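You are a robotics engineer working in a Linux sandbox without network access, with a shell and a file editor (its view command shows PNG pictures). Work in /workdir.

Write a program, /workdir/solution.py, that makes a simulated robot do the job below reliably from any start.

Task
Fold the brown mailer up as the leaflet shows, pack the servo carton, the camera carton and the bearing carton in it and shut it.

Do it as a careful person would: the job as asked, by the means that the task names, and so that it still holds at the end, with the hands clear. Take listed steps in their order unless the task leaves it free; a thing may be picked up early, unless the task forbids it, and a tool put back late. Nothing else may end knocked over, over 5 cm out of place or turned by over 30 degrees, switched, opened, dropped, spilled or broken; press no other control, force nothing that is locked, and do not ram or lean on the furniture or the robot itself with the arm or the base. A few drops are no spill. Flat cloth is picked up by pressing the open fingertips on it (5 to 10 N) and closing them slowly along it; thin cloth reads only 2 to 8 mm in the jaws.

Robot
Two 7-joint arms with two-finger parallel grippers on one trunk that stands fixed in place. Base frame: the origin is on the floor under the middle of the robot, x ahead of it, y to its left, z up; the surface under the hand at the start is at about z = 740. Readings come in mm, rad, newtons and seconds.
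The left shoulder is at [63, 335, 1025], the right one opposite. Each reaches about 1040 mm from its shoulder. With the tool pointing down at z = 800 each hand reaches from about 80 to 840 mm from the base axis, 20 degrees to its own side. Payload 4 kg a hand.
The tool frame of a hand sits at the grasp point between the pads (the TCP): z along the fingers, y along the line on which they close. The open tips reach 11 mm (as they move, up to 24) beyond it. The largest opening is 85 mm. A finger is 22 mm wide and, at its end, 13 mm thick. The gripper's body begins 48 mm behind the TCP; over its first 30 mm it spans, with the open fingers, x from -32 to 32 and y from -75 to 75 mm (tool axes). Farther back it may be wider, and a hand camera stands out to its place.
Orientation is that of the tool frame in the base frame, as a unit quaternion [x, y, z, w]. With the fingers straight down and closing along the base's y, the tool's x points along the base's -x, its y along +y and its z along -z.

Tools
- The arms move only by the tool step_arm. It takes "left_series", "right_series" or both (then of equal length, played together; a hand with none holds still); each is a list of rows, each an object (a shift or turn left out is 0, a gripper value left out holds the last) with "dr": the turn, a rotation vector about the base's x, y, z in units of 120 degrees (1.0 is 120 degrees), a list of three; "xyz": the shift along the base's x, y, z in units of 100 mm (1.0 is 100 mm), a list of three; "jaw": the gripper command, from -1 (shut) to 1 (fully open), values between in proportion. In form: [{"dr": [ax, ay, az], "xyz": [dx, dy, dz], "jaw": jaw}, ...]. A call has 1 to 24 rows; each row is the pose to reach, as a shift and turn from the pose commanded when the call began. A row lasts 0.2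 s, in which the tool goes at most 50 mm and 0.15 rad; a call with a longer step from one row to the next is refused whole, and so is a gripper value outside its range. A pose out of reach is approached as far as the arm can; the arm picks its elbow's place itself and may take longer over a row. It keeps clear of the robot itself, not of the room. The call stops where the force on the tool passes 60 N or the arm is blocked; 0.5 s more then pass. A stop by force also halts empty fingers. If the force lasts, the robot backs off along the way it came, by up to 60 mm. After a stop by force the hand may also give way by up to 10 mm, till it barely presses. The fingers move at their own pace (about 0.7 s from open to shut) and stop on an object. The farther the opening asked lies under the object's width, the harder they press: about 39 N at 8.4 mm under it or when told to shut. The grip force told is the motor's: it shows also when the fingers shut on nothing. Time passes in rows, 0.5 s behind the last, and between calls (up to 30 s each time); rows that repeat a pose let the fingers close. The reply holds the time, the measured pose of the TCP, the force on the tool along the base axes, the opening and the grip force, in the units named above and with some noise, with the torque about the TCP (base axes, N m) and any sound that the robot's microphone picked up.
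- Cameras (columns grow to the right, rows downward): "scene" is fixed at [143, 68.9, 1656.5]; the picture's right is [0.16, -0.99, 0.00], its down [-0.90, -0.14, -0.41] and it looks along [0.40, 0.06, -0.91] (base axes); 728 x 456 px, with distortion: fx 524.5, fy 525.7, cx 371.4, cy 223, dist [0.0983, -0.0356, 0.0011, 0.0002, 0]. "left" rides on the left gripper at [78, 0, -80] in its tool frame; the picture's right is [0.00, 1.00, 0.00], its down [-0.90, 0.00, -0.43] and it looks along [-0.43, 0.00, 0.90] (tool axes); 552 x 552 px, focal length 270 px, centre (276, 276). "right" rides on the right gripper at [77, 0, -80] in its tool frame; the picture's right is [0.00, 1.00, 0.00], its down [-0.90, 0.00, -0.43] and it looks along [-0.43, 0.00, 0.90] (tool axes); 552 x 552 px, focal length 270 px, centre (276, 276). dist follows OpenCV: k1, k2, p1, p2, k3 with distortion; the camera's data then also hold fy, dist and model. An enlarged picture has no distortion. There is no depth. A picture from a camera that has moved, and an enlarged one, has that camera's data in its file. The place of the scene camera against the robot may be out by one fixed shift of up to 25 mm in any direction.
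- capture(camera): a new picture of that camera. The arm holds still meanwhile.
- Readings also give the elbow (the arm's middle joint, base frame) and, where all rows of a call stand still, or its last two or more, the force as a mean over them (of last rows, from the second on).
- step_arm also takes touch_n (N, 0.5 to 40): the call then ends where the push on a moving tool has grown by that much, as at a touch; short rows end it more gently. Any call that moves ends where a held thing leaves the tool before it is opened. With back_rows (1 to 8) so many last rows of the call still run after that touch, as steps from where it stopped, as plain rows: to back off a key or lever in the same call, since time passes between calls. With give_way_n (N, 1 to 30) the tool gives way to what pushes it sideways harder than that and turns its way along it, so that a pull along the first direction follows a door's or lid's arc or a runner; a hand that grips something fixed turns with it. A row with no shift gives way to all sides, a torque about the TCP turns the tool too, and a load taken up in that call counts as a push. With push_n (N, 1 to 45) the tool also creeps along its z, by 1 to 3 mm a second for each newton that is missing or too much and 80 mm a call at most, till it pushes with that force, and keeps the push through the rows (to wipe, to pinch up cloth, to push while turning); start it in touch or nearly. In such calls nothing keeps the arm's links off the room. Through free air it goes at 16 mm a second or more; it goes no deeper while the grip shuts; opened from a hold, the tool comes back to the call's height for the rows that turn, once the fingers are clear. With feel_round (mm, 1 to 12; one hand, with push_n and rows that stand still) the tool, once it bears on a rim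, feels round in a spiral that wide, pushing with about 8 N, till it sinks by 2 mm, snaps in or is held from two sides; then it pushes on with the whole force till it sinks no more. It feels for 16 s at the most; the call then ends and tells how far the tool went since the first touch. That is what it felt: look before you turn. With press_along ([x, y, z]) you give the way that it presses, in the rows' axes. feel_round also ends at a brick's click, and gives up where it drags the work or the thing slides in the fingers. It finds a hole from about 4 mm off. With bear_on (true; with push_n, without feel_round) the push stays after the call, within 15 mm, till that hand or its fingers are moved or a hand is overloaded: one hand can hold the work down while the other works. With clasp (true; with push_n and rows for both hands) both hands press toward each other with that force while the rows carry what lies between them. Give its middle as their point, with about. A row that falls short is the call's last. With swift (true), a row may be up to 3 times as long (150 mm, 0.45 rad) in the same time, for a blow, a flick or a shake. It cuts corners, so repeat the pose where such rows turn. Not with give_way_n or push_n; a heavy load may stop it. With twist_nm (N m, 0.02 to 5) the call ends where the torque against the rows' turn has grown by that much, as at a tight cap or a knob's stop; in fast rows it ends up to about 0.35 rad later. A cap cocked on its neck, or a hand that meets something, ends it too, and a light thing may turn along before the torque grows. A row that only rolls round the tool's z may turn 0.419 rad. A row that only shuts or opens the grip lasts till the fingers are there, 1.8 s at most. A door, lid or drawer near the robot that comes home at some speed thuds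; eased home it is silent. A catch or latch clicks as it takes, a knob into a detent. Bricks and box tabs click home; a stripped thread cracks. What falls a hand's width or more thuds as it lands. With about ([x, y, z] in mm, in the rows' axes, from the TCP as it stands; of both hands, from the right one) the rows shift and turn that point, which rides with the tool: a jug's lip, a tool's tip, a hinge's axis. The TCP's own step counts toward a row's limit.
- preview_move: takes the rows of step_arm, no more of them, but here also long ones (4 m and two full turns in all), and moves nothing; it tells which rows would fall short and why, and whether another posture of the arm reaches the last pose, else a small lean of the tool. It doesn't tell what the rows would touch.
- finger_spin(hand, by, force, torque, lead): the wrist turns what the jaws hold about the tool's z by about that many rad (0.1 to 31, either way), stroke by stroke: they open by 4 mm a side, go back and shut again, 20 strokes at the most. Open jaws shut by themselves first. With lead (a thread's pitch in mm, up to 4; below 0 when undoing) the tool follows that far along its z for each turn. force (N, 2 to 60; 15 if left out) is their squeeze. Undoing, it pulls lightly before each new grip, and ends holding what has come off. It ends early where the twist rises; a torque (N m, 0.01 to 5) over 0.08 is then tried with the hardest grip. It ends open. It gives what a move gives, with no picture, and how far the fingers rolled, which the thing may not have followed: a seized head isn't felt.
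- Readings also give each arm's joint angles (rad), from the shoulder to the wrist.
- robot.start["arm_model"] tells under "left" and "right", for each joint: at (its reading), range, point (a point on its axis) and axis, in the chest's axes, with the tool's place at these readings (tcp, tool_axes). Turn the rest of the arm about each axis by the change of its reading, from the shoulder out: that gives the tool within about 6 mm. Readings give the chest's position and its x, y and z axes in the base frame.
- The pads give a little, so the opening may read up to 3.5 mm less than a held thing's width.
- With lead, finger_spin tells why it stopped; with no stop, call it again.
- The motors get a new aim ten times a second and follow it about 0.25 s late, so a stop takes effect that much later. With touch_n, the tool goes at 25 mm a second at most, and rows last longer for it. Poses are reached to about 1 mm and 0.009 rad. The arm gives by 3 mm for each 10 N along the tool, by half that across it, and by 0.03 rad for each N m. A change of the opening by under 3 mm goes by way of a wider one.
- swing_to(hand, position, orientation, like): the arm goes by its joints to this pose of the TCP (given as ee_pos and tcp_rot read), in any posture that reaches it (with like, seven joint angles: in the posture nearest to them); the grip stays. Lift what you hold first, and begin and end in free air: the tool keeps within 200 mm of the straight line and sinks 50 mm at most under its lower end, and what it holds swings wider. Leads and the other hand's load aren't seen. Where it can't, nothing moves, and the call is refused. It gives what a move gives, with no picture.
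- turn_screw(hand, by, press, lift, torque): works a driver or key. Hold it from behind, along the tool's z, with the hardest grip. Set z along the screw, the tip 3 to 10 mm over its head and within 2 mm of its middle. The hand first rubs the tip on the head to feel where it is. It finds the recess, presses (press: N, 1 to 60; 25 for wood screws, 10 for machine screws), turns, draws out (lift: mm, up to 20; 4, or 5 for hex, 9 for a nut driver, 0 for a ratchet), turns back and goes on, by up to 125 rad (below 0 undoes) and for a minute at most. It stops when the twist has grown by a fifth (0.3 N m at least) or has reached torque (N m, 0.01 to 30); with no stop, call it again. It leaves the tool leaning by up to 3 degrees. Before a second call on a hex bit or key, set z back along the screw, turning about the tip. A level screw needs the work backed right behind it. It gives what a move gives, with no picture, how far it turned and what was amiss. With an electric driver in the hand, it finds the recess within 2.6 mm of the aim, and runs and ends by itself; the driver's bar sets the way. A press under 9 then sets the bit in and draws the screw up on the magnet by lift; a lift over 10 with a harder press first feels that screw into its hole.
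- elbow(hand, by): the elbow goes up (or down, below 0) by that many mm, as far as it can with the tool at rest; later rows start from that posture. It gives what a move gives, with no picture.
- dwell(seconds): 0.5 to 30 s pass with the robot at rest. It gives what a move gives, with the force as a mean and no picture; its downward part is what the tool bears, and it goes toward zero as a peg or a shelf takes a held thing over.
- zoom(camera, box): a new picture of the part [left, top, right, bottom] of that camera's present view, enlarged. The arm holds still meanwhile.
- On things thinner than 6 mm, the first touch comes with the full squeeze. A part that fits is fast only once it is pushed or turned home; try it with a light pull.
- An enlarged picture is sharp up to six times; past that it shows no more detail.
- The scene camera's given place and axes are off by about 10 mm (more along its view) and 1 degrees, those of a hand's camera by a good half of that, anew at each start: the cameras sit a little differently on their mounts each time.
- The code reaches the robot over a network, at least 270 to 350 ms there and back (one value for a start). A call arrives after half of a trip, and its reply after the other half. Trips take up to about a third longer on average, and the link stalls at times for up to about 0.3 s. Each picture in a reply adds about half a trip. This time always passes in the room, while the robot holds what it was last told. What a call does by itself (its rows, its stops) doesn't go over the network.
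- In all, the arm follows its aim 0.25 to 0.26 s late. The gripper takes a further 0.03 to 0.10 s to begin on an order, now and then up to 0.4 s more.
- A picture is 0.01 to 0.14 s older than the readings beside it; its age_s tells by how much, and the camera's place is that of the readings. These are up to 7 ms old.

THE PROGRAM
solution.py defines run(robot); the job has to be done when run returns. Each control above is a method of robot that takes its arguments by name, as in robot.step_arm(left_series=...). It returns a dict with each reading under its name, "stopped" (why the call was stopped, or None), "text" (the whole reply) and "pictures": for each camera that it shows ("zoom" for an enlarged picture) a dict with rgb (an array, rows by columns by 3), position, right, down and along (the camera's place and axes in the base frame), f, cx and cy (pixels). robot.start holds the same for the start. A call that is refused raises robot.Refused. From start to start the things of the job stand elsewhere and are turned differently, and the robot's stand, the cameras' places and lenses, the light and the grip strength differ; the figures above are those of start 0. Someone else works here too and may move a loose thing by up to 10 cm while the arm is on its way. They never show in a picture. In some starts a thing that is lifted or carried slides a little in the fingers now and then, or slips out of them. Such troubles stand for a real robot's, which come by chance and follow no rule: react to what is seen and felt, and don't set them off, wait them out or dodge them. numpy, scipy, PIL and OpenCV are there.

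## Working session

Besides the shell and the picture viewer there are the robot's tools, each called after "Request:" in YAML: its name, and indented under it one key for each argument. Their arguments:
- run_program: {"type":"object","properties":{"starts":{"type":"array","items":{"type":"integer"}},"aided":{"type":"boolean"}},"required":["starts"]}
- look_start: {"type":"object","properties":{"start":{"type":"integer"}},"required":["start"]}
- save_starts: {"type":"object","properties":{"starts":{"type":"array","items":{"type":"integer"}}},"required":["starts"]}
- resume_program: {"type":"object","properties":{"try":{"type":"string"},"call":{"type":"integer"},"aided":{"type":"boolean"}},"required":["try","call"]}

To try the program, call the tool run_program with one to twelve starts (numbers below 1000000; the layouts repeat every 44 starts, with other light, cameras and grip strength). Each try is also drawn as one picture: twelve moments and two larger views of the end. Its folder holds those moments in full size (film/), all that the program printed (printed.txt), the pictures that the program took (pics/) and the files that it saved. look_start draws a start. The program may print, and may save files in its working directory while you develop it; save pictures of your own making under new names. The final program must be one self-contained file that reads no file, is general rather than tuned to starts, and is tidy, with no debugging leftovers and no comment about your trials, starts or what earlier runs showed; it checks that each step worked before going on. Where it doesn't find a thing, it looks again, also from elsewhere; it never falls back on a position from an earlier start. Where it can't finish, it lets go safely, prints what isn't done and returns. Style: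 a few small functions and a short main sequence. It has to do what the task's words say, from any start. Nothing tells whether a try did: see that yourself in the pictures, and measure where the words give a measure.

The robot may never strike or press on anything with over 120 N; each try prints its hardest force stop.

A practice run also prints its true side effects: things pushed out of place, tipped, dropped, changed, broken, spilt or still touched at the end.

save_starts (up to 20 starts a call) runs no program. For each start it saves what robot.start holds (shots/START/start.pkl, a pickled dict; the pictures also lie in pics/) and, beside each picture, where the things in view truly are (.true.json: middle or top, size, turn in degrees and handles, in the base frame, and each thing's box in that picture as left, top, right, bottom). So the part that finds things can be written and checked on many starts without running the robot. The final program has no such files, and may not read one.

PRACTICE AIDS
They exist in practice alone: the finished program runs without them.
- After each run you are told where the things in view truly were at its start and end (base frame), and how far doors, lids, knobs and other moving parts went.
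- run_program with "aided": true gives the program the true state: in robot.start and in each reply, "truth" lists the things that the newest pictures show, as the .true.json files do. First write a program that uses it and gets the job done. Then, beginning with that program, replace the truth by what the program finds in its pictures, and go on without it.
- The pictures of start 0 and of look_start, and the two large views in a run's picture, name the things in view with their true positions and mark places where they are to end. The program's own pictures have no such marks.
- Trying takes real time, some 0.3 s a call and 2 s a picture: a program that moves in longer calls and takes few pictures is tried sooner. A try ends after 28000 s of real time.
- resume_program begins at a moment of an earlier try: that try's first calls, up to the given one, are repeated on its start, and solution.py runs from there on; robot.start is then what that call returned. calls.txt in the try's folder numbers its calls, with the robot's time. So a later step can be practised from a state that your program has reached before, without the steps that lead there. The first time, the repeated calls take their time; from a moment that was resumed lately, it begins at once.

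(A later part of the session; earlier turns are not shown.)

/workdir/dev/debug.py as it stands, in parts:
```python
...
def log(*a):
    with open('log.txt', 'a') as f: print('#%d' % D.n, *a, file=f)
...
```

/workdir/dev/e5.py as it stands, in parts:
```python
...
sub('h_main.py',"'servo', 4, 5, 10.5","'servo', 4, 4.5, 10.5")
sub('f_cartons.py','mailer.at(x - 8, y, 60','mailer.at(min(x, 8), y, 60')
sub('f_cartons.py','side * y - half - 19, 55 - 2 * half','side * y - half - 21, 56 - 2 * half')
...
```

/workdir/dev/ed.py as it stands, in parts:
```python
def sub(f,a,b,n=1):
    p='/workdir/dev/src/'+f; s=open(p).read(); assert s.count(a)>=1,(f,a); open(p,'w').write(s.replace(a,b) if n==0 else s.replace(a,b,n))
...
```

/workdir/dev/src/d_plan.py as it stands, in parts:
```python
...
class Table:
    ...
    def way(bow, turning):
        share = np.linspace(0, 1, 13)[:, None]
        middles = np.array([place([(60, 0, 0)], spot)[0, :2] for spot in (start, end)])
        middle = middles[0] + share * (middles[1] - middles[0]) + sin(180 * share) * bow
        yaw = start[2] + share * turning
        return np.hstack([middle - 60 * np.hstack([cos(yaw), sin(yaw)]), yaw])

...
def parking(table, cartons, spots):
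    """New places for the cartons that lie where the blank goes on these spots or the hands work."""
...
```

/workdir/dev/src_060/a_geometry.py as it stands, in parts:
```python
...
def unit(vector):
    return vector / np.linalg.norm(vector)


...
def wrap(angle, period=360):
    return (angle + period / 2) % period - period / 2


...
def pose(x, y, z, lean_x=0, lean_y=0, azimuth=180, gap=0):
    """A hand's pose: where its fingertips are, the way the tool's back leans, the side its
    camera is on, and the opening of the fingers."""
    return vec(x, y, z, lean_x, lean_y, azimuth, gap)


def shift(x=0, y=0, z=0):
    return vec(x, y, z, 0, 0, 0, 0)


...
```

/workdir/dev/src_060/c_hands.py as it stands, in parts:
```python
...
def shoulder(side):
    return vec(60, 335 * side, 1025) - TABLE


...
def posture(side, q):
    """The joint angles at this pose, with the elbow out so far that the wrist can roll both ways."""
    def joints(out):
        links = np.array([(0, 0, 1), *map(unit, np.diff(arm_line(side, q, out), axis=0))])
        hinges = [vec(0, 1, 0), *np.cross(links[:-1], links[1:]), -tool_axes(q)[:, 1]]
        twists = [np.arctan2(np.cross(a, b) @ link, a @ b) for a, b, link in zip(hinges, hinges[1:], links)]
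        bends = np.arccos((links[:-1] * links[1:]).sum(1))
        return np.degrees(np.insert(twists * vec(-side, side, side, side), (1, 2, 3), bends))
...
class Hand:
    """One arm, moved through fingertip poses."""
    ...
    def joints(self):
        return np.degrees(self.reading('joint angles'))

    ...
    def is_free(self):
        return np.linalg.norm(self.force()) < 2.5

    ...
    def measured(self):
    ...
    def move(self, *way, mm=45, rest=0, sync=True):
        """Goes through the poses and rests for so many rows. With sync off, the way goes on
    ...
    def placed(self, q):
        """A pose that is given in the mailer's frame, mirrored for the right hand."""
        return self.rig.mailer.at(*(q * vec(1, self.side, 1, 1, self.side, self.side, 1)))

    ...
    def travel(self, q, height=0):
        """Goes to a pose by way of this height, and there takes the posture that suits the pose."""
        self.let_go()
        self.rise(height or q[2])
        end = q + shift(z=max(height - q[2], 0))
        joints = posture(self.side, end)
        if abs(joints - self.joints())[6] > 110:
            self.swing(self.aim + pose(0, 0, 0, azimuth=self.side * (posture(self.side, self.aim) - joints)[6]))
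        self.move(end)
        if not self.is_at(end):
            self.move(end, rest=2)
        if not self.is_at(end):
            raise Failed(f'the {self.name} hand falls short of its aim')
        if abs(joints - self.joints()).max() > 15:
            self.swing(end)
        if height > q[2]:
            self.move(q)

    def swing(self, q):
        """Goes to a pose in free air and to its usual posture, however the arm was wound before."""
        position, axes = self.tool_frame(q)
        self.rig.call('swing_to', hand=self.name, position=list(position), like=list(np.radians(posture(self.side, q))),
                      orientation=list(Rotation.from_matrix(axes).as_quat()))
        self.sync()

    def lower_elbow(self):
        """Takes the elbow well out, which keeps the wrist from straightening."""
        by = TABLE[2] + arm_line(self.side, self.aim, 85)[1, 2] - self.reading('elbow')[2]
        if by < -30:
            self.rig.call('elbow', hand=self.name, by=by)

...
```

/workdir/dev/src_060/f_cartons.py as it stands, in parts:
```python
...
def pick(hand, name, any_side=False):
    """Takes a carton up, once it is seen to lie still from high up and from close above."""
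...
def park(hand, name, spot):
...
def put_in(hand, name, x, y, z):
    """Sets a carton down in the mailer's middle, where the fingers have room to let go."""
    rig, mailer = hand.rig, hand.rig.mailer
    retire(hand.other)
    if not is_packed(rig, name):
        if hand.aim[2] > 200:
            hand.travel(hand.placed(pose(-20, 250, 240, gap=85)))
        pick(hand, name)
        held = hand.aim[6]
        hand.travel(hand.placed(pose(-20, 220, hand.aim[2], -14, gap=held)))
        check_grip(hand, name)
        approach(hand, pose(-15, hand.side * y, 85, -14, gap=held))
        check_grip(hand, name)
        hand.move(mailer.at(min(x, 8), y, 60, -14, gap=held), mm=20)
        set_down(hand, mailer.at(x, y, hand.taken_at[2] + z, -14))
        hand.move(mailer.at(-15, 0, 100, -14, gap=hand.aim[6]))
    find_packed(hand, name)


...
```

```bash
cd /workdir/dev; python3 - <<'E'
from ed import *
sub('c_hands.py','''            self.swing(self.aim + pose(0, 0, 0, azimuth=self.side * (posture(self.side, self.aim) - joints)[6]))
''','''            self.unwind(joints[6])
''')
sub('c_hands.py','''    def lower_elbow(self):''','''    def unwind(self, roll):
        """Rolls the wrist to this angle; where there is no room for that, nearer to the shoulder."""
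        for _ in range(3):
            by = self.side * (posture(self.side, self.aim)[6] - roll)
            try:
                return self.swing(self.aim + pose(0, 0, 0, azimuth=by))
            except Failed:
                self.move(self.aim + shift(*90 * unit(shoulder(self.side)[:2] - self.aim[:2]), 15))

    def lower_elbow(self):''')
sub('f_cartons.py','''        pick(hand, name)
        held =''','''        easier_place = parking(rig.table, rig.cartons, [mailer.spot]).get(name)
        if easier_place is not None:
            park(hand, name, easier_place)
        pick(hand, name)
        held =''')
E
cat >> debug.py <<'E'
_work = Hand.work
def work(self, *way, **k):
    _work(self, *way, **k)
    e = wrap(self.measured() - self.placed(way[-1]))[:6]
    if self.is_free() and abs(e).max() > 8: log('SHORT', self.name, e.round(), self.joints().round())
Hand.work = work
E
cd ..; python3 dev/sim.py 0:99 15 22 29 43; dev/mk 0: fail=4
```

```text
0 survey | swing(4) -127@43 -37@22 -37@29
1 make_room | 
2 raise_front | Lj7(1) 9@43 | Rj7(1) 12@15
3 make_room | 
4 move_on | 
5 raise_back | Lj4(1) 4@43 | Rj6(1) 11@22
6 move_on | 
7 fold_ear | Lj7(3) 13@15 15@22 15@29
8 fold_ear | 
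9 fold_ear | 
10 fold_ear | 
11 square_wall | 
12 raise_side | 
13 raise_side | 
14 lock_side | 
15 lock_side | 
16 put_in | 
17 slide_aside | 
18 put_in | 
19 slide_aside | 
20 put_in | 
21 fold_wing | Rj7(1) 13@43
22 fold_tuck | Lj7(3) 9@22 9@29 11@15 | Relbow(4) 149@22 149@29 151@15
23 fold_wing | 
24 shut | 
time 1521.0
1564 lines 19:03
```

Request:
run_program:
  starts: [15,29,43,66,5,25,37,6,38,8,14,10]
  aided: true

```text
start 15: the program ran to its end; ended at 484 s after 193 calls; force stops 0; side effects: none; picture: runs/065_start15/film.png
truly, at the start (base frame, mm): brown mailer middle [545.0, 145.0, 741.0], turned -24.0 degrees; servo carton middle [550.0, -118.0, 750.0], turned -84.0 degrees; brown mailer inside top [546.0, 149.0, 742.0], turned -24.0 degrees; camera carton middle [618.0, -88.0, 748.0], turned -5.0 degrees; bearing carton middle [673.0, -157.0, 748.0], turned -165.0 degrees; brown mailer left back ear middle [480.0, 262.0, 741.0], turned to 0.0 degrees (shut 90.0, open 0.0); brown mailer left outer wall middle [437.0, 194.0, 741.0], turned to -0.0 degrees (shut 90.0, open 0.0); brown mailer back wall middle [578.0, 220.0, 741.0], turned to -0.0 degrees (shut 90.0, open 0.0); brown mailer left wall top middle [407.0, 207.0, 741.0], turned to -0.0 degrees (shut 90.0, open 0.0); brown mailer left lid wing middle [521.0, 334.0, 741.0], turned to 0.0 degrees (shut 90.0, open 0.0); brown mailer left inner wall middle [378.0, 221.0, 741.0], turned to -0.0 degrees (shut 90.0, open 0.0); brown mailer left front ear middle [414.0, 117.0, 741.0], turned to -0.0 degrees (shut 90.0, open 0.0); brown mailer lid middle [611.0, 293.0, 741.0], turned to -0.0 degrees (shut 90.0, open 0.0); blue plug middle [578.0, -335.0, 745.0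], turned -90.0 degrees; brown mailer front wall middle [511.0, 71.0, 741.0], turned to 0.0 degrees (shut 90.0, open 0.0); blue lead middle [471.0, -365.0, 742.0]
truly, at the end (base frame, mm): brown mailer middle [545.0, 144.0, 741.0], turned -25.0 degrees; servo carton middle [551.0, -136.0, 750.0], turned -83.0 degrees; brown mailer inside top [547.0, 148.0, 743.0], turned -25.0 degrees; camera carton middle [685.0, -61.0, 748.0], turned 9.0 degrees; bearing carton middle [673.0, -157.0, 748.0], turned -165.0 degrees; parts board middle [510.0, 520.0, 747.0], turned -90.0 degrees; gear cover middle [588.0, 478.0, 756.0], turned -90.0 degrees; brown mailer left lid wing middle [522.0, 333.0, 741.0], turned to 0.0 degrees (shut 90.0, open 0.0); right claw finger middle [582.0, 562.0, 764.0], turned -90.0 degrees; brown mailer left front ear middle [415.0, 116.0, 741.0], turned to 0.0 degrees (shut 90.0, open 0.0); brown mailer front wall middle [511.0, 70.0, 741.0], turned to -0.0 degrees (shut 90.0, open 0.0); brown mailer left back ear middle [481.0, 261.0, 741.0], turned to 0.1 degrees (shut 90.0, open 0.0); brown mailer left inner wall middle [379.0, 220.0, 741.0], turned to -0.0 degrees (shut 90.0, open 0.0); brown mailer left wall top middle [408.0, 207.0, 741.0], turned to -0.0 degrees (shut 90.0, open 0.0); brown mailer right front ear middle [609.0, 27.0, 741.0], turned to 0.0 degrees (shut 90.0, open 0.0); blue lead middle [471.0, -365.0, 742.0]
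truly, parts that move: brown mailer left back ear turns from 90 (shut) to 0 (open) degrees: 0 at the start, 0 to 0.1 on the way, 0.1 at the end; brown mailer left outer wall turns from 90 (shut) to 0 (open) degrees: -0 at the start, -0 to -0 on the way, 0 at the end; brown mailer back wall turns from 90 (shut) to 0 (open) degrees: -0 at the start, -0 to -0 on the way, 0 at the end; brown mailer left wall top turns from 90 (shut) to 0 (open) degrees: -0 at the start, -0 to -0 on the way, -0 at the end; brown mailer left lid wing turns from 90 (shut) to 0 (open) degrees: 0 at the start, 0 to 0 on the way, 0 at the end; brown mailer left inner wall turns from 90 (shut) to 0 (open) degrees: -0 at the start, -0 to -0 on the way, -0 at the end; brown mailer left front ear turns from 90 (shut) to 0 (open) degrees: -0 at the start, -0 to -0 on the way, 0 at the end; brown mailer lid turns from 90 (shut) to 0 (open) degrees: -0 at the start, -0 to -0 on the way, -0 at the end
raise_front: the front crease stands at 0 degrees
raise_front: the front crease stands at 0 degrees
raise_front: the front crease stands at 0 degrees
raise_front: the front crease stands at 0 degrees
Not done: raise_front, make_room, move_on, raise_back, move_on, fold_ear, fold_ear, fold_ear, fold_ear, square_walls, raise_side, raise_side, lock_side, lock_side, put_in, slide_aside, put_in, slide_aside, put_in, fold_wing, fold_tuck, fold_wing, shut

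start 29: the program ran to its end; ended at 508 s after 157 calls; force stops 0; side effects: none; picture: runs/065_start29/film.png
truly, at the start (base frame, mm): brown mailer middle [532.0, 154.0, 741.0], turned -168.0 degrees; servo carton middle [631.0, -133.0, 750.0], turned -45.0 degrees; brown mailer inside top [533.0, 150.0, 742.0], turned -168.0 degrees; camera carton middle [621.0, -231.0, 748.0], turned 53.0 degrees; bearing carton middle [714.0, -181.0, 748.0], turned 63.0 degrees; brown mailer front wall middle [515.0, 234.0, 741.0], turned to 0.0 degrees (shut 90.0, open 0.0); brown mailer right front ear middle [411.0, 211.0, 741.0], turned to -0.0 degrees (shut 90.0, open 0.0); brown mailer tuck flap middle [581.0, -79.0, 741.0], turned to -0.0 degrees (shut 90.0, open 0.0); brown mailer right outer wall middle [417.0, 130.0, 741.0], turned to -0.0 degrees (shut 90.0, open 0.0); brown mailer left front ear middle [620.0, 255.0, 741.0], turned to -0.0 degrees (shut 90.0, open 0.0); brown mailer right wall top middle [385.0, 123.0, 741.0], turned to -0.0 degrees (shut 90.0, open 0.0); brown mailer right lid wing middle [468.0, -25.0, 741.0], turned to 0.0 degrees (shut 90.0, open 0.0); brown mailer left outer wall middle [647.0, 179.0, 741.0], turned to -0.0 degrees (shut 90.0, open 0.0); pin cap middle [510.0, 418.0, 752.0], turned 90.0 degrees; brown mailer back wall middle [549.0, 74.0, 741.0], turned to -0.0 degrees (shut 90.0, open 0.0); pin cap middle [445.0, 418.0, 752.0], turned 90.0 degrees
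truly, at the end (base frame, mm): brown mailer middle [535.0, 157.0, 741.0], turned -168.0 degrees; servo carton middle [631.0, -133.0, 750.0], turned -45.0 degrees; brown mailer inside top [536.0, 153.0, 742.0], turned -168.0 degrees; camera carton middle [621.0, -231.0, 748.0], turned 53.0 degrees; bearing carton middle [714.0, -181.0, 748.0], turned 63.0 degrees; claw link middle [445.0, 495.0, 757.0], turned -90.0 degrees; pin cap middle [445.0, 418.0, 752.0], turned 90.0 degrees; gear arm middle [510.0, 495.0, 757.0], turned -90.0 degrees; pin cap middle [510.0, 418.0, 752.0], turned 90.0 degrees; brown mailer right lid wing middle [470.0, -22.0, 741.0], turned to 0.0 degrees (shut 90.0, open 0.0); brown mailer right back ear middle [447.0, 57.0, 741.0], turned to 0.1 degrees (shut 90.0, open 0.0); parts board middle [560.0, 470.0, 747.0], turned -90.0 degrees; brown mailer tuck flap middle [583.0, -76.0, 741.0], turned to 0.0 degrees (shut 90.0, open 0.0); brown mailer lid middle [567.0, -1.0, 741.0], turned to -0.0 degrees (shut 90.0, open 0.0); brown mailer right inner wall middle [356.0, 121.0, 741.0], turned to -0.0 degrees (shut 90.0, open 0.0); brown mailer right wall top middle [388.0, 127.0, 741.0], turned to -0.0 degrees (shut 90.0, open 0.0)
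truly, parts that move: brown mailer front wall turns from 90 (shut) to 0 (open) degrees: 0 at the start, 0 to 0.1 on the way, 0 at the end; brown mailer right front ear turns from 90 (shut) to 0 (open) degrees: -0 at the start, -0 to -0 on the way, 0 at the end; brown mailer tuck flap turns from 90 (shut) to 0 (open) degrees: -0 at the start, -0 to -0 on the way, 0 at the end; brown mailer right outer wall turns from 90 (shut) to 0 (open) degrees: -0 at the start, -0 to -0 on the way, 0 at the end; brown mailer left front ear turns from 90 (shut) to 0 (open) degrees: -0 at the start, -0 to -0 on the way, 0 at the end; brown mailer right wall top turns from 90 (shut) to 0 (open) degrees: -0 at the start, -0 to -0 on the way, -0 at the end; brown mailer right lid wing turns from 90 (shut) to 0 (open) degrees: 0 at the start, 0 to 0 on the way, 0 at the end; brown mailer left outer wall turns from 90 (shut) to 0 (open) degrees: -0 at the start, -0 to 0.1 on the way, 0.1 at the end
raise_front: the front crease stands at 0 degrees
raise_front: the front crease stands at -0 degrees
raise_front: the front crease stands at -0 degrees
raise_front: the front crease stands at -0 degrees
Not done: raise_front, make_room, move_on, raise_back, move_on, fold_ear, fold_ear, fold_ear, fold_ear, square_walls, raise_side, raise_side, lock_side, lock_side, put_in, slide_aside, put_in, slide_aside, put_in, fold_wing, fold_tuck, fold_wing, shut

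start 43: the program ran to its end; ended at 1239 s after 574 calls; force stops 0; side effects: none; picture: runs/065_start43/film.png
truly, at the start (base frame, mm): brown mailer middle [438.0, 196.0, 741.0], turned -77.0 degrees; servo carton middle [563.0, -21.0, 750.0], turned -115.0 degrees; brown mailer inside top [442.0, 197.0, 742.0], turned -77.0 degrees; camera carton middle [697.0, 122.0, 748.0], turned -16.0 degrees; bearing carton middle [671.0, 11.0, 748.0], turned -73.0 degrees; brown mailer left back ear middle [492.0, 318.0, 741.0], turned to 0.0 degrees (shut 90.0, open 0.0); brown mailer left inner wall middle [396.0, 374.0, 741.0], turned to -0.0 degrees (shut 90.0, open 0.0); brown mailer left wall top middle [404.0, 342.0, 741.0], turned to -0.0 degrees (shut 90.0, open 0.0); brown mailer left lid wing middle [573.0, 330.0, 741.0], turned to 0.0 degrees (shut 90.0, open 0.0); brown mailer right inner wall middle [481.0, 18.0, 741.0], turned to -0.0 degrees (shut 90.0, open 0.0); brown mailer left outer wall middle [411.0, 310.0, 741.0], turned to -0.0 degrees (shut 90.0, open 0.0); brown mailer right wall top middle [473.0, 49.0, 741.0], turned to -0.0 degrees (shut 90.0, open 0.0); blue plug middle [628.0, -235.0, 745.0], turned -90.0 degrees; blue lead middle [521.0, -265.0, 742.0]; pin cap middle [510.0, 568.0, 752.0], turned 90.0 degrees; pin cap middle [445.0, 568.0, 752.0], turned 90.0 degrees
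truly, at the end (base frame, mm): brown mailer middle [497.0, 196.0, 741.0], turned -81.0 degrees; servo carton middle [500.0, 202.0, 753.0], turned 9.0 degrees; camera carton middle [526.0, 156.0, 750.0], turned 9.0 degrees; pin cap middle [445.0, 568.0, 752.0], turned 90.0 degrees; brown mailer left wall top middle [484.0, 280.0, 802.0], turned to 82.2 degrees (shut 90.0, open 0.0); pin cap middle [510.0, 568.0, 752.0], turned 90.0 degrees; claw link middle [445.0, 645.0, 757.0], turned -90.0 degrees; brown mailer left outer wall middle [484.0, 283.0, 772.0], turned to 89.6 degrees (shut 90.0, open 0.0); brown mailer left lid wing middle [488.0, 273.0, 777.0], turned to 89.4 degrees (shut 90.0, open 0.0); brown mailer left inner wall middle [485.0, 276.0, 773.0], turned to 97.1 degrees (shut 90.0, open 0.0); brown mailer right wall top middle [510.0, 113.0, 802.0], turned to 82.4 degrees (shut 90.0, open 0.0); brown mailer right front ear middle [482.0, 109.0, 769.0], turned to 89.5 degrees (shut 90.0, open 0.0); gear arm middle [510.0, 645.0, 757.0], turned -90.0 degrees; brown mailer right outer wall middle [510.0, 110.0, 772.0], turned to 89.6 degrees (shut 90.0, open 0.0); brown mailer right inner wall middle [509.0, 116.0, 773.0], turned to 96.8 degrees (shut 90.0, open 0.0); brown mailer right lid wing middle [511.0, 120.0, 777.0], turned to 90.0 degrees (shut 90.0, open 0.0)
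truly, parts that move: brown mailer left back ear turns from 90 (shut) to 0 (open) degrees: 0 at the start, -1.3 to 151.8 on the way, 90.1 at the end; brown mailer left inner wall turns from 90 (shut) to 0 (open) degrees: -0 at the start, -0 to 125 on the way, 97.1 at the end; brown mailer left wall top turns from 90 (shut) to 0 (open) degrees: -0 at the start, -3.2 to 84.5 on the way, 82.2 at the end; brown mailer left lid wing turns from 90 (shut) to 0 (open) degrees: 0 at the start, 0 to 163.7 on the way, 89.4 at the end; brown mailer right inner wall turns from 90 (shut) to 0 (open) degrees: -0 at the start, -0 to 128.2 on the way, 96.8 at the end; brown mailer left outer wall turns from 90 (shut) to 0 (open) degrees: -0 at the start, -0 to 90.6 on the way, 89.6 at the end; brown mailer right wall top turns from 90 (shut) to 0 (open) degrees: -0 at the start, -2.9 to 88.5 on the way, 82.4 at the end; brown mailer right outer wall turns from 90 (shut) to 0 (open) degrees: -0 at the start, -0 to 90.6 on the way, 89.6 at the end
The mailer is folded, packed and shut.

start 66: the program ran to its end; ended at 406 s after 188 calls; force stops 0; side effects: spares mailer is still touched; picture: runs/065_start66/film.png
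truly, at the start (base frame, mm): brown mailer middle [537.0, 191.0, 741.0], turned -138.0 degrees; servo carton middle [454.0, -123.0, 750.0], turned 54.0 degrees; brown mailer inside top [539.0, 188.0, 742.0], turned -138.0 degrees; camera carton middle [742.0, -167.0, 748.0], turned 144.0 degrees; bearing carton middle [658.0, -143.0, 748.0], turned 157.0 degrees; brown mailer right lid wing middle [570.0, 4.0, 741.0], turned to 0.0 degrees (shut 90.0, open 0.0); brown mailer right front ear middle [404.0, 180.0, 741.0], turned to -0.0 degrees (shut 90.0, open 0.0); brown mailer right outer wall middle [449.0, 113.0, 741.0], turned to -0.0 degrees (shut 90.0, open 0.0); brown mailer right wall top middle [424.0, 91.0, 741.0], turned to -0.0 degrees (shut 90.0, open 0.0); brown mailer right inner wall middle [400.0, 70.0, 741.0], turned to -0.0 degrees (shut 90.0, open 0.0); brown mailer front wall middle [483.0, 252.0, 741.0], turned to 0.0 degrees (shut 90.0, open 0.0); blue plug middle [629.0, -385.0, 745.0], turned -90.0 degrees; blue lead middle [521.0, -415.0, 742.0]; brown mailer right back ear middle [510.0, 61.0, 741.0], turned to 0.0 degrees (shut 90.0, open 0.0); brown mailer tuck flap middle [695.0, 13.0, 741.0], turned to -0.0 degrees (shut 90.0, open 0.0); brown mailer back wall middle [591.0, 130.0, 741.0], turned to -0.0 degrees (shut 90.0, open 0.0)
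truly, at the end (base frame, mm): brown mailer middle [541.0, 191.0, 741.0], turned -140.0 degrees; brown mailer inside top [544.0, 188.0, 742.0], turned -140.0 degrees; camera carton middle [730.0, -206.0, 748.0], turned 176.0 degrees; bearing carton middle [658.0, -143.0, 748.0], turned 157.0 degrees; brown mailer back wall middle [594.0, 128.0, 741.0], turned to 0.1 degrees (shut 90.0, open 0.0); brown mailer front wall middle [489.0, 253.0, 741.0], turned to -0.0 degrees (shut 90.0, open 0.0); brown mailer right back ear middle [511.0, 61.0, 741.0], turned to 0.1 degrees (shut 90.0, open 0.0); brown mailer right outer wall middle [451.0, 115.0, 741.0], turned to 0.1 degrees (shut 90.0, open 0.0); brown mailer left front ear middle [571.0, 320.0, 741.0], turned to 0.1 degrees (shut 90.0, open 0.0); pin cap middle [445.0, 418.0, 752.0], turned 90.0 degrees; pin cap middle [510.0, 418.0, 752.0], turned 90.0 degrees; brown mailer lid middle [645.0, 67.0, 741.0], turned to -0.1 degrees (shut 90.0, open 0.0); brown mailer left back ear middle [674.0, 198.0, 741.0], turned to 0.0 degrees (shut 90.0, open 0.0); brown mailer right wall top middle [426.0, 94.0, 741.0], turned to 0.0 degrees (shut 90.0, open 0.0); brown mailer left outer wall middle [631.0, 266.0, 741.0], turned to 0.5 degrees (shut 90.0, open 0.0); brown mailer right front ear middle [408.0, 183.0, 741.0], turned to 0.1 degrees (shut 90.0, open 0.0)
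truly, parts that move: brown mailer right lid wing turns from 90 (shut) to 0 (open) degrees: 0 at the start, 0 to 0 on the way, 0 at the end; brown mailer right front ear turns from 90 (shut) to 0 (open) degrees: -0 at the start, -0 to 0.1 on the way, 0.1 at the end; brown mailer right outer wall turns from 90 (shut) to 0 (open) degrees: -0 at the start, -0 to 0.1 on the way, 0.1 at the end; brown mailer right wall top turns from 90 (shut) to 0 (open) degrees: -0 at the start, -0 to -0 on the way, 0 at the end; brown mailer right inner wall turns from 90 (shut) to 0 (open) degrees: -0 at the start, -0 to -0 on the way, 0 at the end; brown mailer front wall turns from 90 (shut) to 0 (open) degrees: 0 at the start, 0 to 0.1 on the way, -0 at the end; brown mailer right back ear turns from 90 (shut) to 0 (open) degrees: 0 at the start, 0 to 0.1 on the way, 0.1 at the end; brown mailer tuck flap turns from 90 (shut) to 0 (open) degrees: -0 at the start, -0 to -0 on the way, -0 at the end
make_room: the servo carton is not in the fingers
raise_front: the front crease stands at -0 degrees
raise_front: the front crease stands at 0 degrees
raise_front: the front crease stands at -0 degrees
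raise_front: the front crease stands at 0 degrees
debug stop

start 5: the program ran to its end; ended at 1208 s after 561 calls; force stops 0; side effects: none; picture: runs/065_start5/film.png
truly, at the start (base frame, mm): brown mailer middle [410.0, 283.0, 741.0], turned -107.0 degrees; servo carton middle [442.0, -26.0, 750.0], turned -147.0 degrees; brown mailer inside top [413.0, 282.0, 742.0], turned -107.0 degrees; camera carton middle [710.0, -7.0, 748.0], turned 25.0 degrees; bearing carton middle [563.0, 28.0, 748.0], turned -55.0 degrees; brown mailer left back ear middle [517.0, 362.0, 741.0], turned to 0.0 degrees (shut 90.0, open 0.0); brown mailer left outer wall middle [444.0, 396.0, 741.0], turned to -0.0 degrees (shut 90.0, open 0.0); brown mailer left wall top middle [453.0, 427.0, 741.0], turned to -0.0 degrees (shut 90.0, open 0.0); brown mailer left lid wing middle [594.0, 332.0, 741.0], turned to 0.0 degrees (shut 90.0, open 0.0); brown mailer left inner wall middle [462.0, 458.0, 741.0], turned to -0.0 degrees (shut 90.0, open 0.0); brown mailer back wall middle [488.0, 260.0, 741.0], turned to -0.0 degrees (shut 90.0, open 0.0); brown mailer lid middle [564.0, 237.0, 741.0], turned to -0.0 degrees (shut 90.0, open 0.0); brown mailer left front ear middle [364.0, 408.0, 741.0], turned to -0.0 degrees (shut 90.0, open 0.0); brown mailer front wall middle [332.0, 307.0, 741.0], turned to 0.0 degrees (shut 90.0, open 0.0); gear cover middle [538.0, 578.0, 756.0], turned -90.0 degrees; brown mailer tuck flap middle [638.0, 214.0, 741.0], turned to -0.0 degrees (shut 90.0, open 0.0)
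truly, at the end (base frame, mm): brown mailer middle [503.0, 192.0, 741.0], turned -81.0 degrees; servo carton middle [504.0, 197.0, 753.0], turned -171.0 degrees; brown mailer inside top [507.0, 193.0, 742.0], turned -81.0 degrees; camera carton middle [532.0, 149.0, 750.0], turned 9.0 degrees; pin cap middle [345.0, 568.0, 752.0], turned 90.0 degrees; pin cap middle [410.0, 568.0, 752.0], turned 90.0 degrees; brown mailer left wall top middle [489.0, 276.0, 802.0], turned to 83.4 degrees (shut 90.0, open 0.0); claw link middle [345.0, 645.0, 757.0], turned -90.0 degrees; gear arm middle [410.0, 645.0, 757.0], turned -90.0 degrees; parts board middle [460.0, 620.0, 747.0], turned -90.0 degrees; blue lead middle [421.0, -265.0, 742.0]; gear cover middle [538.0, 578.0, 756.0], turned -90.0 degrees; brown mailer right wall top middle [516.0, 109.0, 802.0], turned to 84.5 degrees (shut 90.0, open 0.0); brown mailer left outer wall middle [489.0, 278.0, 772.0], turned to 89.6 degrees (shut 90.0, open 0.0); brown mailer left inner wall middle [490.0, 272.0, 773.0], turned to 95.9 degrees (shut 90.0, open 0.0); brown mailer left lid wing middle [493.0, 268.0, 777.0], turned to 91.4 degrees (shut 90.0, open 0.0)
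truly, parts that move: brown mailer left back ear turns from 90 (shut) to 0 (open) degrees: 0 at the start, -1 to 150.1 on the way, 89.4 at the end; brown mailer left outer wall turns from 90 (shut) to 0 (open) degrees: -0 at the start, -0.1 to 90.5 on the way, 89.6 at the end; brown mailer left wall top turns from 90 (shut) to 0 (open) degrees: -0 at the start, -3.3 to 87.3 on the way, 83.4 at the end; brown mailer left lid wing turns from 90 (shut) to 0 (open) degrees: 0 at the start, 0 to 164.3 on the way, 91.4 at the end; brown mailer left inner wall turns from 90 (shut) to 0 (open) degrees: -0 at the start, -0 to 128.3 on the way, 95.9 at the end; brown mailer back wall turns from 90 (shut) to 0 (open) degrees: -0 at the start, -0.1 to 91.3 on the way, 89.3 at the end; brown mailer lid turns from 90 (shut) to 0 (open) degrees: -0 at the start, -3.2 to 93.2 on the way, 93.1 at the end; brown mailer left front ear turns from 90 (shut) to 0 (open) degrees: -0 at the start, -19.2 to 149 on the way, 90 at the end
The mailer is folded, packed and shut.

start 25: the program ran to its end; ended at 1404 s after 633 calls; force stops 1, the hardest at 60 N; side effects: none; picture: runs/065_start25/film.png
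truly, at the start (base frame, mm): brown mailer middle [302.0, 108.0, 741.0], turned -85.0 degrees; servo carton middle [496.0, -80.0, 750.0], turned -127.0 degrees; brown mailer inside top [306.0, 108.0, 742.0], turned -85.0 degrees; camera carton middle [649.0, -53.0, 748.0], turned -156.0 degrees; bearing carton middle [369.0, -140.0, 748.0], turned 177.0 degrees; blue plug middle [479.0, -335.0, 745.0], turned -90.0 degrees; blue plug middle [479.0, -395.0, 745.0], turned -90.0 degrees; blue lead middle [371.0, -365.0, 742.0]; brown mailer left lid wing middle [454.0, 222.0, 741.0], turned to 0.0 degrees (shut 90.0, open 0.0); brown mailer tuck flap middle [540.0, 131.0, 741.0], turned to -0.0 degrees (shut 90.0, open 0.0); brown mailer lid middle [463.0, 123.0, 741.0], turned to -0.0 degrees (shut 90.0, open 0.0); leaflet middle [744.0, 237.0, 873.0], turned -88.0 degrees; brown mailer left back ear middle [372.0, 222.0, 741.0], turned to 0.0 degrees (shut 90.0, open 0.0); brown mailer right inner wall middle [320.0, -74.0, 741.0], turned to -0.0 degrees (shut 90.0, open 0.0); red plug middle [479.0, -474.0, 746.0], turned -90.0 degrees; brown mailer back wall middle [384.0, 116.0, 741.0], turned to -0.0 degrees (shut 90.0, open 0.0)
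truly, at the end (base frame, mm): brown mailer middle [474.0, 144.0, 741.0], turned -78.0 degrees; servo carton middle [477.0, 148.0, 753.0], turned -169.0 degrees; camera carton middle [506.0, 102.0, 750.0], turned -168.0 degrees; pin cap middle [360.0, 468.0, 752.0], turned 90.0 degrees; gear arm middle [360.0, 545.0, 757.0], turned -90.0 degrees; pin cap middle [295.0, 468.0, 752.0], turned 90.0 degrees; claw link middle [295.0, 545.0, 757.0], turned -90.0 degrees; parts board middle [410.0, 520.0, 747.0], turned -90.0 degrees; gear cover middle [488.0, 478.0, 756.0], turned -90.0 degrees; brown mailer right wall top middle [491.0, 61.0, 802.0], turned to 86.6 degrees (shut 90.0, open 0.0); right claw finger middle [482.0, 562.0, 764.0], turned -90.0 degrees; brown mailer right front ear middle [463.0, 55.0, 770.0], turned to 89.4 degrees (shut 90.0, open 0.0); brown mailer right outer wall middle [492.0, 58.0, 772.0], turned to 89.6 degrees (shut 90.0, open 0.0); brown mailer right lid wing middle [491.0, 69.0, 778.0], turned to 92.8 degrees (shut 90.0, open 0.0); brown mailer right inner wall middle [491.0, 64.0, 773.0], turned to 92.7 degrees (shut 90.0, open 0.0); brown mailer left wall top middle [457.0, 226.0, 802.0], turned to 82.7 degrees (shut 90.0, open 0.0)
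truly, parts that move: brown mailer left lid wing turns from 90 (shut) to 0 (open) degrees: 0 at the start, 0 to 164.4 on the way, 90.6 at the end; brown mailer tuck flap turns from 90 (shut) to 0 (open) degrees: -0 at the start, -38.4 to 115.6 on the way, 87.9 at the end; brown mailer lid turns from 90 (shut) to 0 (open) degrees: -0 at the start, -1.1 to 91.7 on the way, 91.6 at the end; brown mailer left back ear turns from 90 (shut) to 0 (open) degrees: 0 at the start, -1 to 147.6 on the way, 90.1 at the end; brown mailer right inner wall turns from 90 (shut) to 0 (open) degrees: -0 at the start, -0 to 125.8 on the way, 92.7 at the end; brown mailer back wall turns from 90 (shut) to 0 (open) degrees: -0 at the start, -0.1 to 91.3 on the way, 90.4 at the end; brown mailer left inner wall turns from 90 (shut) to 0 (open) degrees: -0 at the start, -0.1 to 129 on the way, 96.6 at the end; brown mailer right wall top turns from 90 (shut) to 0 (open) degrees: -0 at the start, -3.3 to 88.9 on the way, 86.6 at the end
raise_front: the front crease stands at 0 degrees
raise_front: the front crease stands at -0 degrees
The mailer is folded, packed and shut.

start 37: the program ran to its end; ended at 1234 s after 558 calls; force stops 0; side effects: none; picture: runs/065_start37/film.png
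truly, at the start (base frame, mm): brown mailer middle [304.0, 188.0, 741.0], turned -106.0 degrees; servo carton middle [375.0, -76.0, 750.0], turned -46.0 degrees; brown mailer inside top [307.0, 187.0, 742.0], turned -106.0 degrees; camera carton middle [503.0, -65.0, 748.0], turned 155.0 degrees; bearing carton middle [659.0, -49.0, 748.0], turned 178.0 degrees; brown mailer left lid wing middle [487.0, 239.0, 741.0], turned to 0.0 degrees (shut 90.0, open 0.0); blue plug middle [478.0, -285.0, 745.0], turned -90.0 degrees; brown mailer left back ear middle [410.0, 268.0, 741.0], turned to 0.0 degrees (shut 90.0, open 0.0); brown mailer lid middle [459.0, 143.0, 741.0], turned to -0.0 degrees (shut 90.0, open 0.0); brown mailer right lid wing middle [432.0, 47.0, 741.0], turned to 0.0 degrees (shut 90.0, open 0.0); brown mailer back wall middle [382.0, 165.0, 741.0], turned to -0.0 degrees (shut 90.0, open 0.0); brown mailer tuck flap middle [533.0, 122.0, 741.0], turned to -0.0 degrees (shut 90.0, open 0.0); blue plug middle [478.0, -345.0, 745.0], turned -90.0 degrees; brown mailer left outer wall middle [336.0, 301.0, 741.0], turned to -0.0 degrees (shut 90.0, open 0.0); brown mailer left wall top middle [345.0, 332.0, 741.0], turned to -0.0 degrees (shut 90.0, open 0.0); brown mailer left inner wall middle [354.0, 363.0, 741.0], turned to -0.0 degrees (shut 90.0, open 0.0)
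truly, at the end (base frame, mm): brown mailer middle [502.0, 196.0, 741.0], turned -82.0 degrees; servo carton middle [504.0, 202.0, 753.0], turned 8.0 degrees; camera carton middle [530.0, 154.0, 750.0], turned -172.0 degrees; pin cap middle [360.0, 518.0, 752.0], turned 90.0 degrees; pin cap middle [295.0, 518.0, 752.0], turned 90.0 degrees; gear arm middle [360.0, 595.0, 757.0], turned -90.0 degrees; gear cover middle [488.0, 528.0, 756.0], turned -90.0 degrees; parts board middle [410.0, 570.0, 747.0], turned -90.0 degrees; claw link middle [295.0, 595.0, 757.0], turned -90.0 degrees; brown mailer left wall top middle [490.0, 280.0, 802.0], turned to 83.4 degrees (shut 90.0, open 0.0); right claw finger middle [482.0, 612.0, 764.0], turned -90.0 degrees; brown mailer left outer wall middle [490.0, 283.0, 772.0], turned to 89.6 degrees (shut 90.0, open 0.0); brown mailer left lid wing middle [492.0, 273.0, 777.0], turned to 90.6 degrees (shut 90.0, open 0.0); brown mailer left inner wall middle [491.0, 277.0, 773.0], turned to 95.9 degrees (shut 90.0, open 0.0); brown mailer right wall top middle [513.0, 113.0, 802.0], turned to 83.9 degrees (shut 90.0, open 0.0); brown mailer left back ear middle [518.0, 284.0, 770.0], turned to 89.5 degrees (shut 90.0, open 0.0)
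truly, parts that move: brown mailer left lid wing turns from 90 (shut) to 0 (open) degrees: 0 at the start, 0 to 163.9 on the way, 90.6 at the end; brown mailer left back ear turns from 90 (shut) to 0 (open) degrees: 0 at the start, -0.1 to 151.2 on the way, 89.5 at the end; brown mailer lid turns from 90 (shut) to 0 (open) degrees: -0 at the start, -0.8 to 91.8 on the way, 91.7 at the end; brown mailer right lid wing turns from 90 (shut) to 0 (open) degrees: 0 at the start, 0 to 162.2 on the way, 91.5 at the end; brown mailer back wall turns from 90 (shut) to 0 (open) degrees: -0 at the start, -0.1 to 91.3 on the way, 90.7 at the end; brown mailer tuck flap turns from 90 (shut) to 0 (open) degrees: -0 at the start, -42.6 to 116.6 on the way, 87.9 at the end; brown mailer left outer wall turns from 90 (shut) to 0 (open) degrees: -0 at the start, -0 to 90.6 on the way, 89.6 at the end; brown mailer left wall top turns from 90 (shut) to 0 (open) degrees: -0 at the start, -3.7 to 84.1 on the way, 83.4 at the end
The mailer is folded, packed and shut.

start 6: the program ran to its end; ended at 1339 s after 593 calls; force stops 0; side effects: none; picture: runs/065_start6/film.png
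truly, at the start (base frame, mm): brown mailer middle [476.0, 219.0, 741.0], turned -91.0 degrees; servo carton middle [699.0, -88.0, 750.0], turned 88.0 degrees; brown mailer inside top [480.0, 219.0, 742.0], turned -91.0 degrees; camera carton middle [507.0, -50.0, 748.0], turned -112.0 degrees; bearing carton middle [627.0, 29.0, 748.0], turned -56.0 degrees; brown mailer left outer wall middle [479.0, 336.0, 741.0], turned to -0.0 degrees (shut 90.0, open 0.0); brown mailer back wall middle [558.0, 217.0, 741.0], turned to -0.0 degrees (shut 90.0, open 0.0); brown mailer front wall middle [395.0, 221.0, 741.0], turned to 0.0 degrees (shut 90.0, open 0.0); brown mailer left back ear middle [559.0, 323.0, 741.0], turned to 0.0 degrees (shut 90.0, open 0.0); brown mailer left front ear middle [399.0, 327.0, 741.0], turned to -0.0 degrees (shut 90.0, open 0.0); brown mailer left wall top middle [480.0, 369.0, 741.0], turned to -0.0 degrees (shut 90.0, open 0.0); brown mailer left inner wall middle [481.0, 401.0, 741.0], turned to -0.0 degrees (shut 90.0, open 0.0); brown mailer right outer wall middle [473.0, 101.0, 741.0], turned to -0.0 degrees (shut 90.0, open 0.0); brown mailer right back ear middle [554.0, 110.0, 741.0], turned to 0.0 degrees (shut 90.0, open 0.0); brown mailer lid middle [638.0, 215.0, 741.0], turned to -0.0 degrees (shut 90.0, open 0.0); brown mailer right front ear middle [394.0, 114.0, 741.0], turned to -0.0 degrees (shut 90.0, open 0.0)
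truly, at the end (base frame, mm): brown mailer middle [502.0, 195.0, 741.0], turned -82.0 degrees; servo carton middle [508.0, 200.0, 753.0], turned 7.0 degrees; camera carton middle [530.0, 153.0, 750.0], turned -82.0 degrees; pin cap middle [445.0, 568.0, 752.0], turned 90.0 degrees; brown mailer left wall top middle [490.0, 279.0, 802.0], turned to 85.9 degrees (shut 90.0, open 0.0); pin cap middle [510.0, 568.0, 752.0], turned 90.0 degrees; claw link middle [445.0, 645.0, 757.0], turned -90.0 degrees; brown mailer right wall top middle [514.0, 111.0, 802.0], turned to 87.7 degrees (shut 90.0, open 0.0); brown mailer left outer wall middle [490.0, 281.0, 772.0], turned to 89.6 degrees (shut 90.0, open 0.0); brown mailer left lid wing middle [492.0, 271.0, 778.0], turned to 90.7 degrees (shut 90.0, open 0.0); brown mailer left inner wall middle [490.0, 275.0, 773.0], turned to 93.4 degrees (shut 90.0, open 0.0); brown mailer right front ear middle [485.0, 107.0, 770.0], turned to 89.4 degrees (shut 90.0, open 0.0); gear arm middle [510.0, 645.0, 757.0], turned -90.0 degrees; brown mailer right outer wall middle [514.0, 108.0, 772.0], turned to 89.6 degrees (shut 90.0, open 0.0); brown mailer right lid wing middle [513.0, 119.0, 778.0], turned to 91.8 degrees (shut 90.0, open 0.0); blue lead middle [521.0, -265.0, 742.0]
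truly, parts that move: brown mailer left outer wall turns from 90 (shut) to 0 (open) degrees: -0 at the start, -0.1 to 90.6 on the way, 89.6 at the end; brown mailer back wall turns from 90 (shut) to 0 (open) degrees: -0 at the start, -0 to 91.3 on the way, 90.7 at the end; brown mailer front wall turns from 90 (shut) to 0 (open) degrees: 0 at the start, 0 to 146.6 on the way, 89.7 at the end; brown mailer left back ear turns from 90 (shut) to 0 (open) degrees: 0 at the start, -1.1 to 146.1 on the way, 90.4 at the end; brown mailer left front ear turns from 90 (shut) to 0 (open) degrees: -0 at the start, -18.7 to 157.4 on the way, 90.9 at the end; brown mailer left wall top turns from 90 (shut) to 0 (open) degrees: -0 at the start, -2.9 to 87.1 on the way, 85.9 at the end; brown mailer left inner wall turns from 90 (shut) to 0 (open) degrees: -0 at the start, -0 to 125.8 on the way, 93.4 at the end; brown mailer right outer wall turns from 90 (shut) to 0 (open) degrees: -0 at the start, -0.8 to 90.5 on the way, 89.6 at the end
put_in: the bearing carton is not in the fingers
The mailer is folded, packed and shut.

start 38: the program ran to its end; ended at 1304 s after 594 calls; force stops 0; side effects: none; picture: runs/065_start38/film.png
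truly, at the start (base frame, mm): brown mailer middle [447.0, 71.0, 741.0], turned -74.0 degrees; servo carton middle [470.0, -198.0, 750.0], turned -14.0 degrees; brown mailer inside top [450.0, 72.0, 742.0], turned -74.0 degrees; camera carton middle [765.0, -127.0, 748.0], turned 114.0 degrees; bearing carton middle [591.0, -87.0, 748.0], turned -78.0 degrees; brown mailer left back ear middle [493.0, 196.0, 741.0], turned to 0.0 degrees (shut 90.0, open 0.0); brown mailer left lid wing middle [574.0, 212.0, 741.0], turned to 0.0 degrees (shut 90.0, open 0.0); brown mailer left outer wall middle [413.0, 184.0, 741.0], turned to -0.0 degrees (shut 90.0, open 0.0); brown mailer left wall top middle [404.0, 216.0, 741.0], turned to -0.0 degrees (shut 90.0, open 0.0); brown mailer back wall middle [525.0, 94.0, 741.0], turned to -0.0 degrees (shut 90.0, open 0.0); brown mailer left inner wall middle [395.0, 247.0, 741.0], turned to -0.0 degrees (shut 90.0, open 0.0); brown mailer lid middle [602.0, 117.0, 741.0], turned to -0.0 degrees (shut 90.0, open 0.0); brown mailer left front ear middle [340.0, 151.0, 741.0], turned to -0.0 degrees (shut 90.0, open 0.0); brown mailer tuck flap middle [675.0, 138.0, 741.0], turned to -0.0 degrees (shut 90.0, open 0.0); blue lead middle [471.0, -415.0, 742.0]; blue plug middle [579.0, -385.0, 745.0], turned -90.0 degrees
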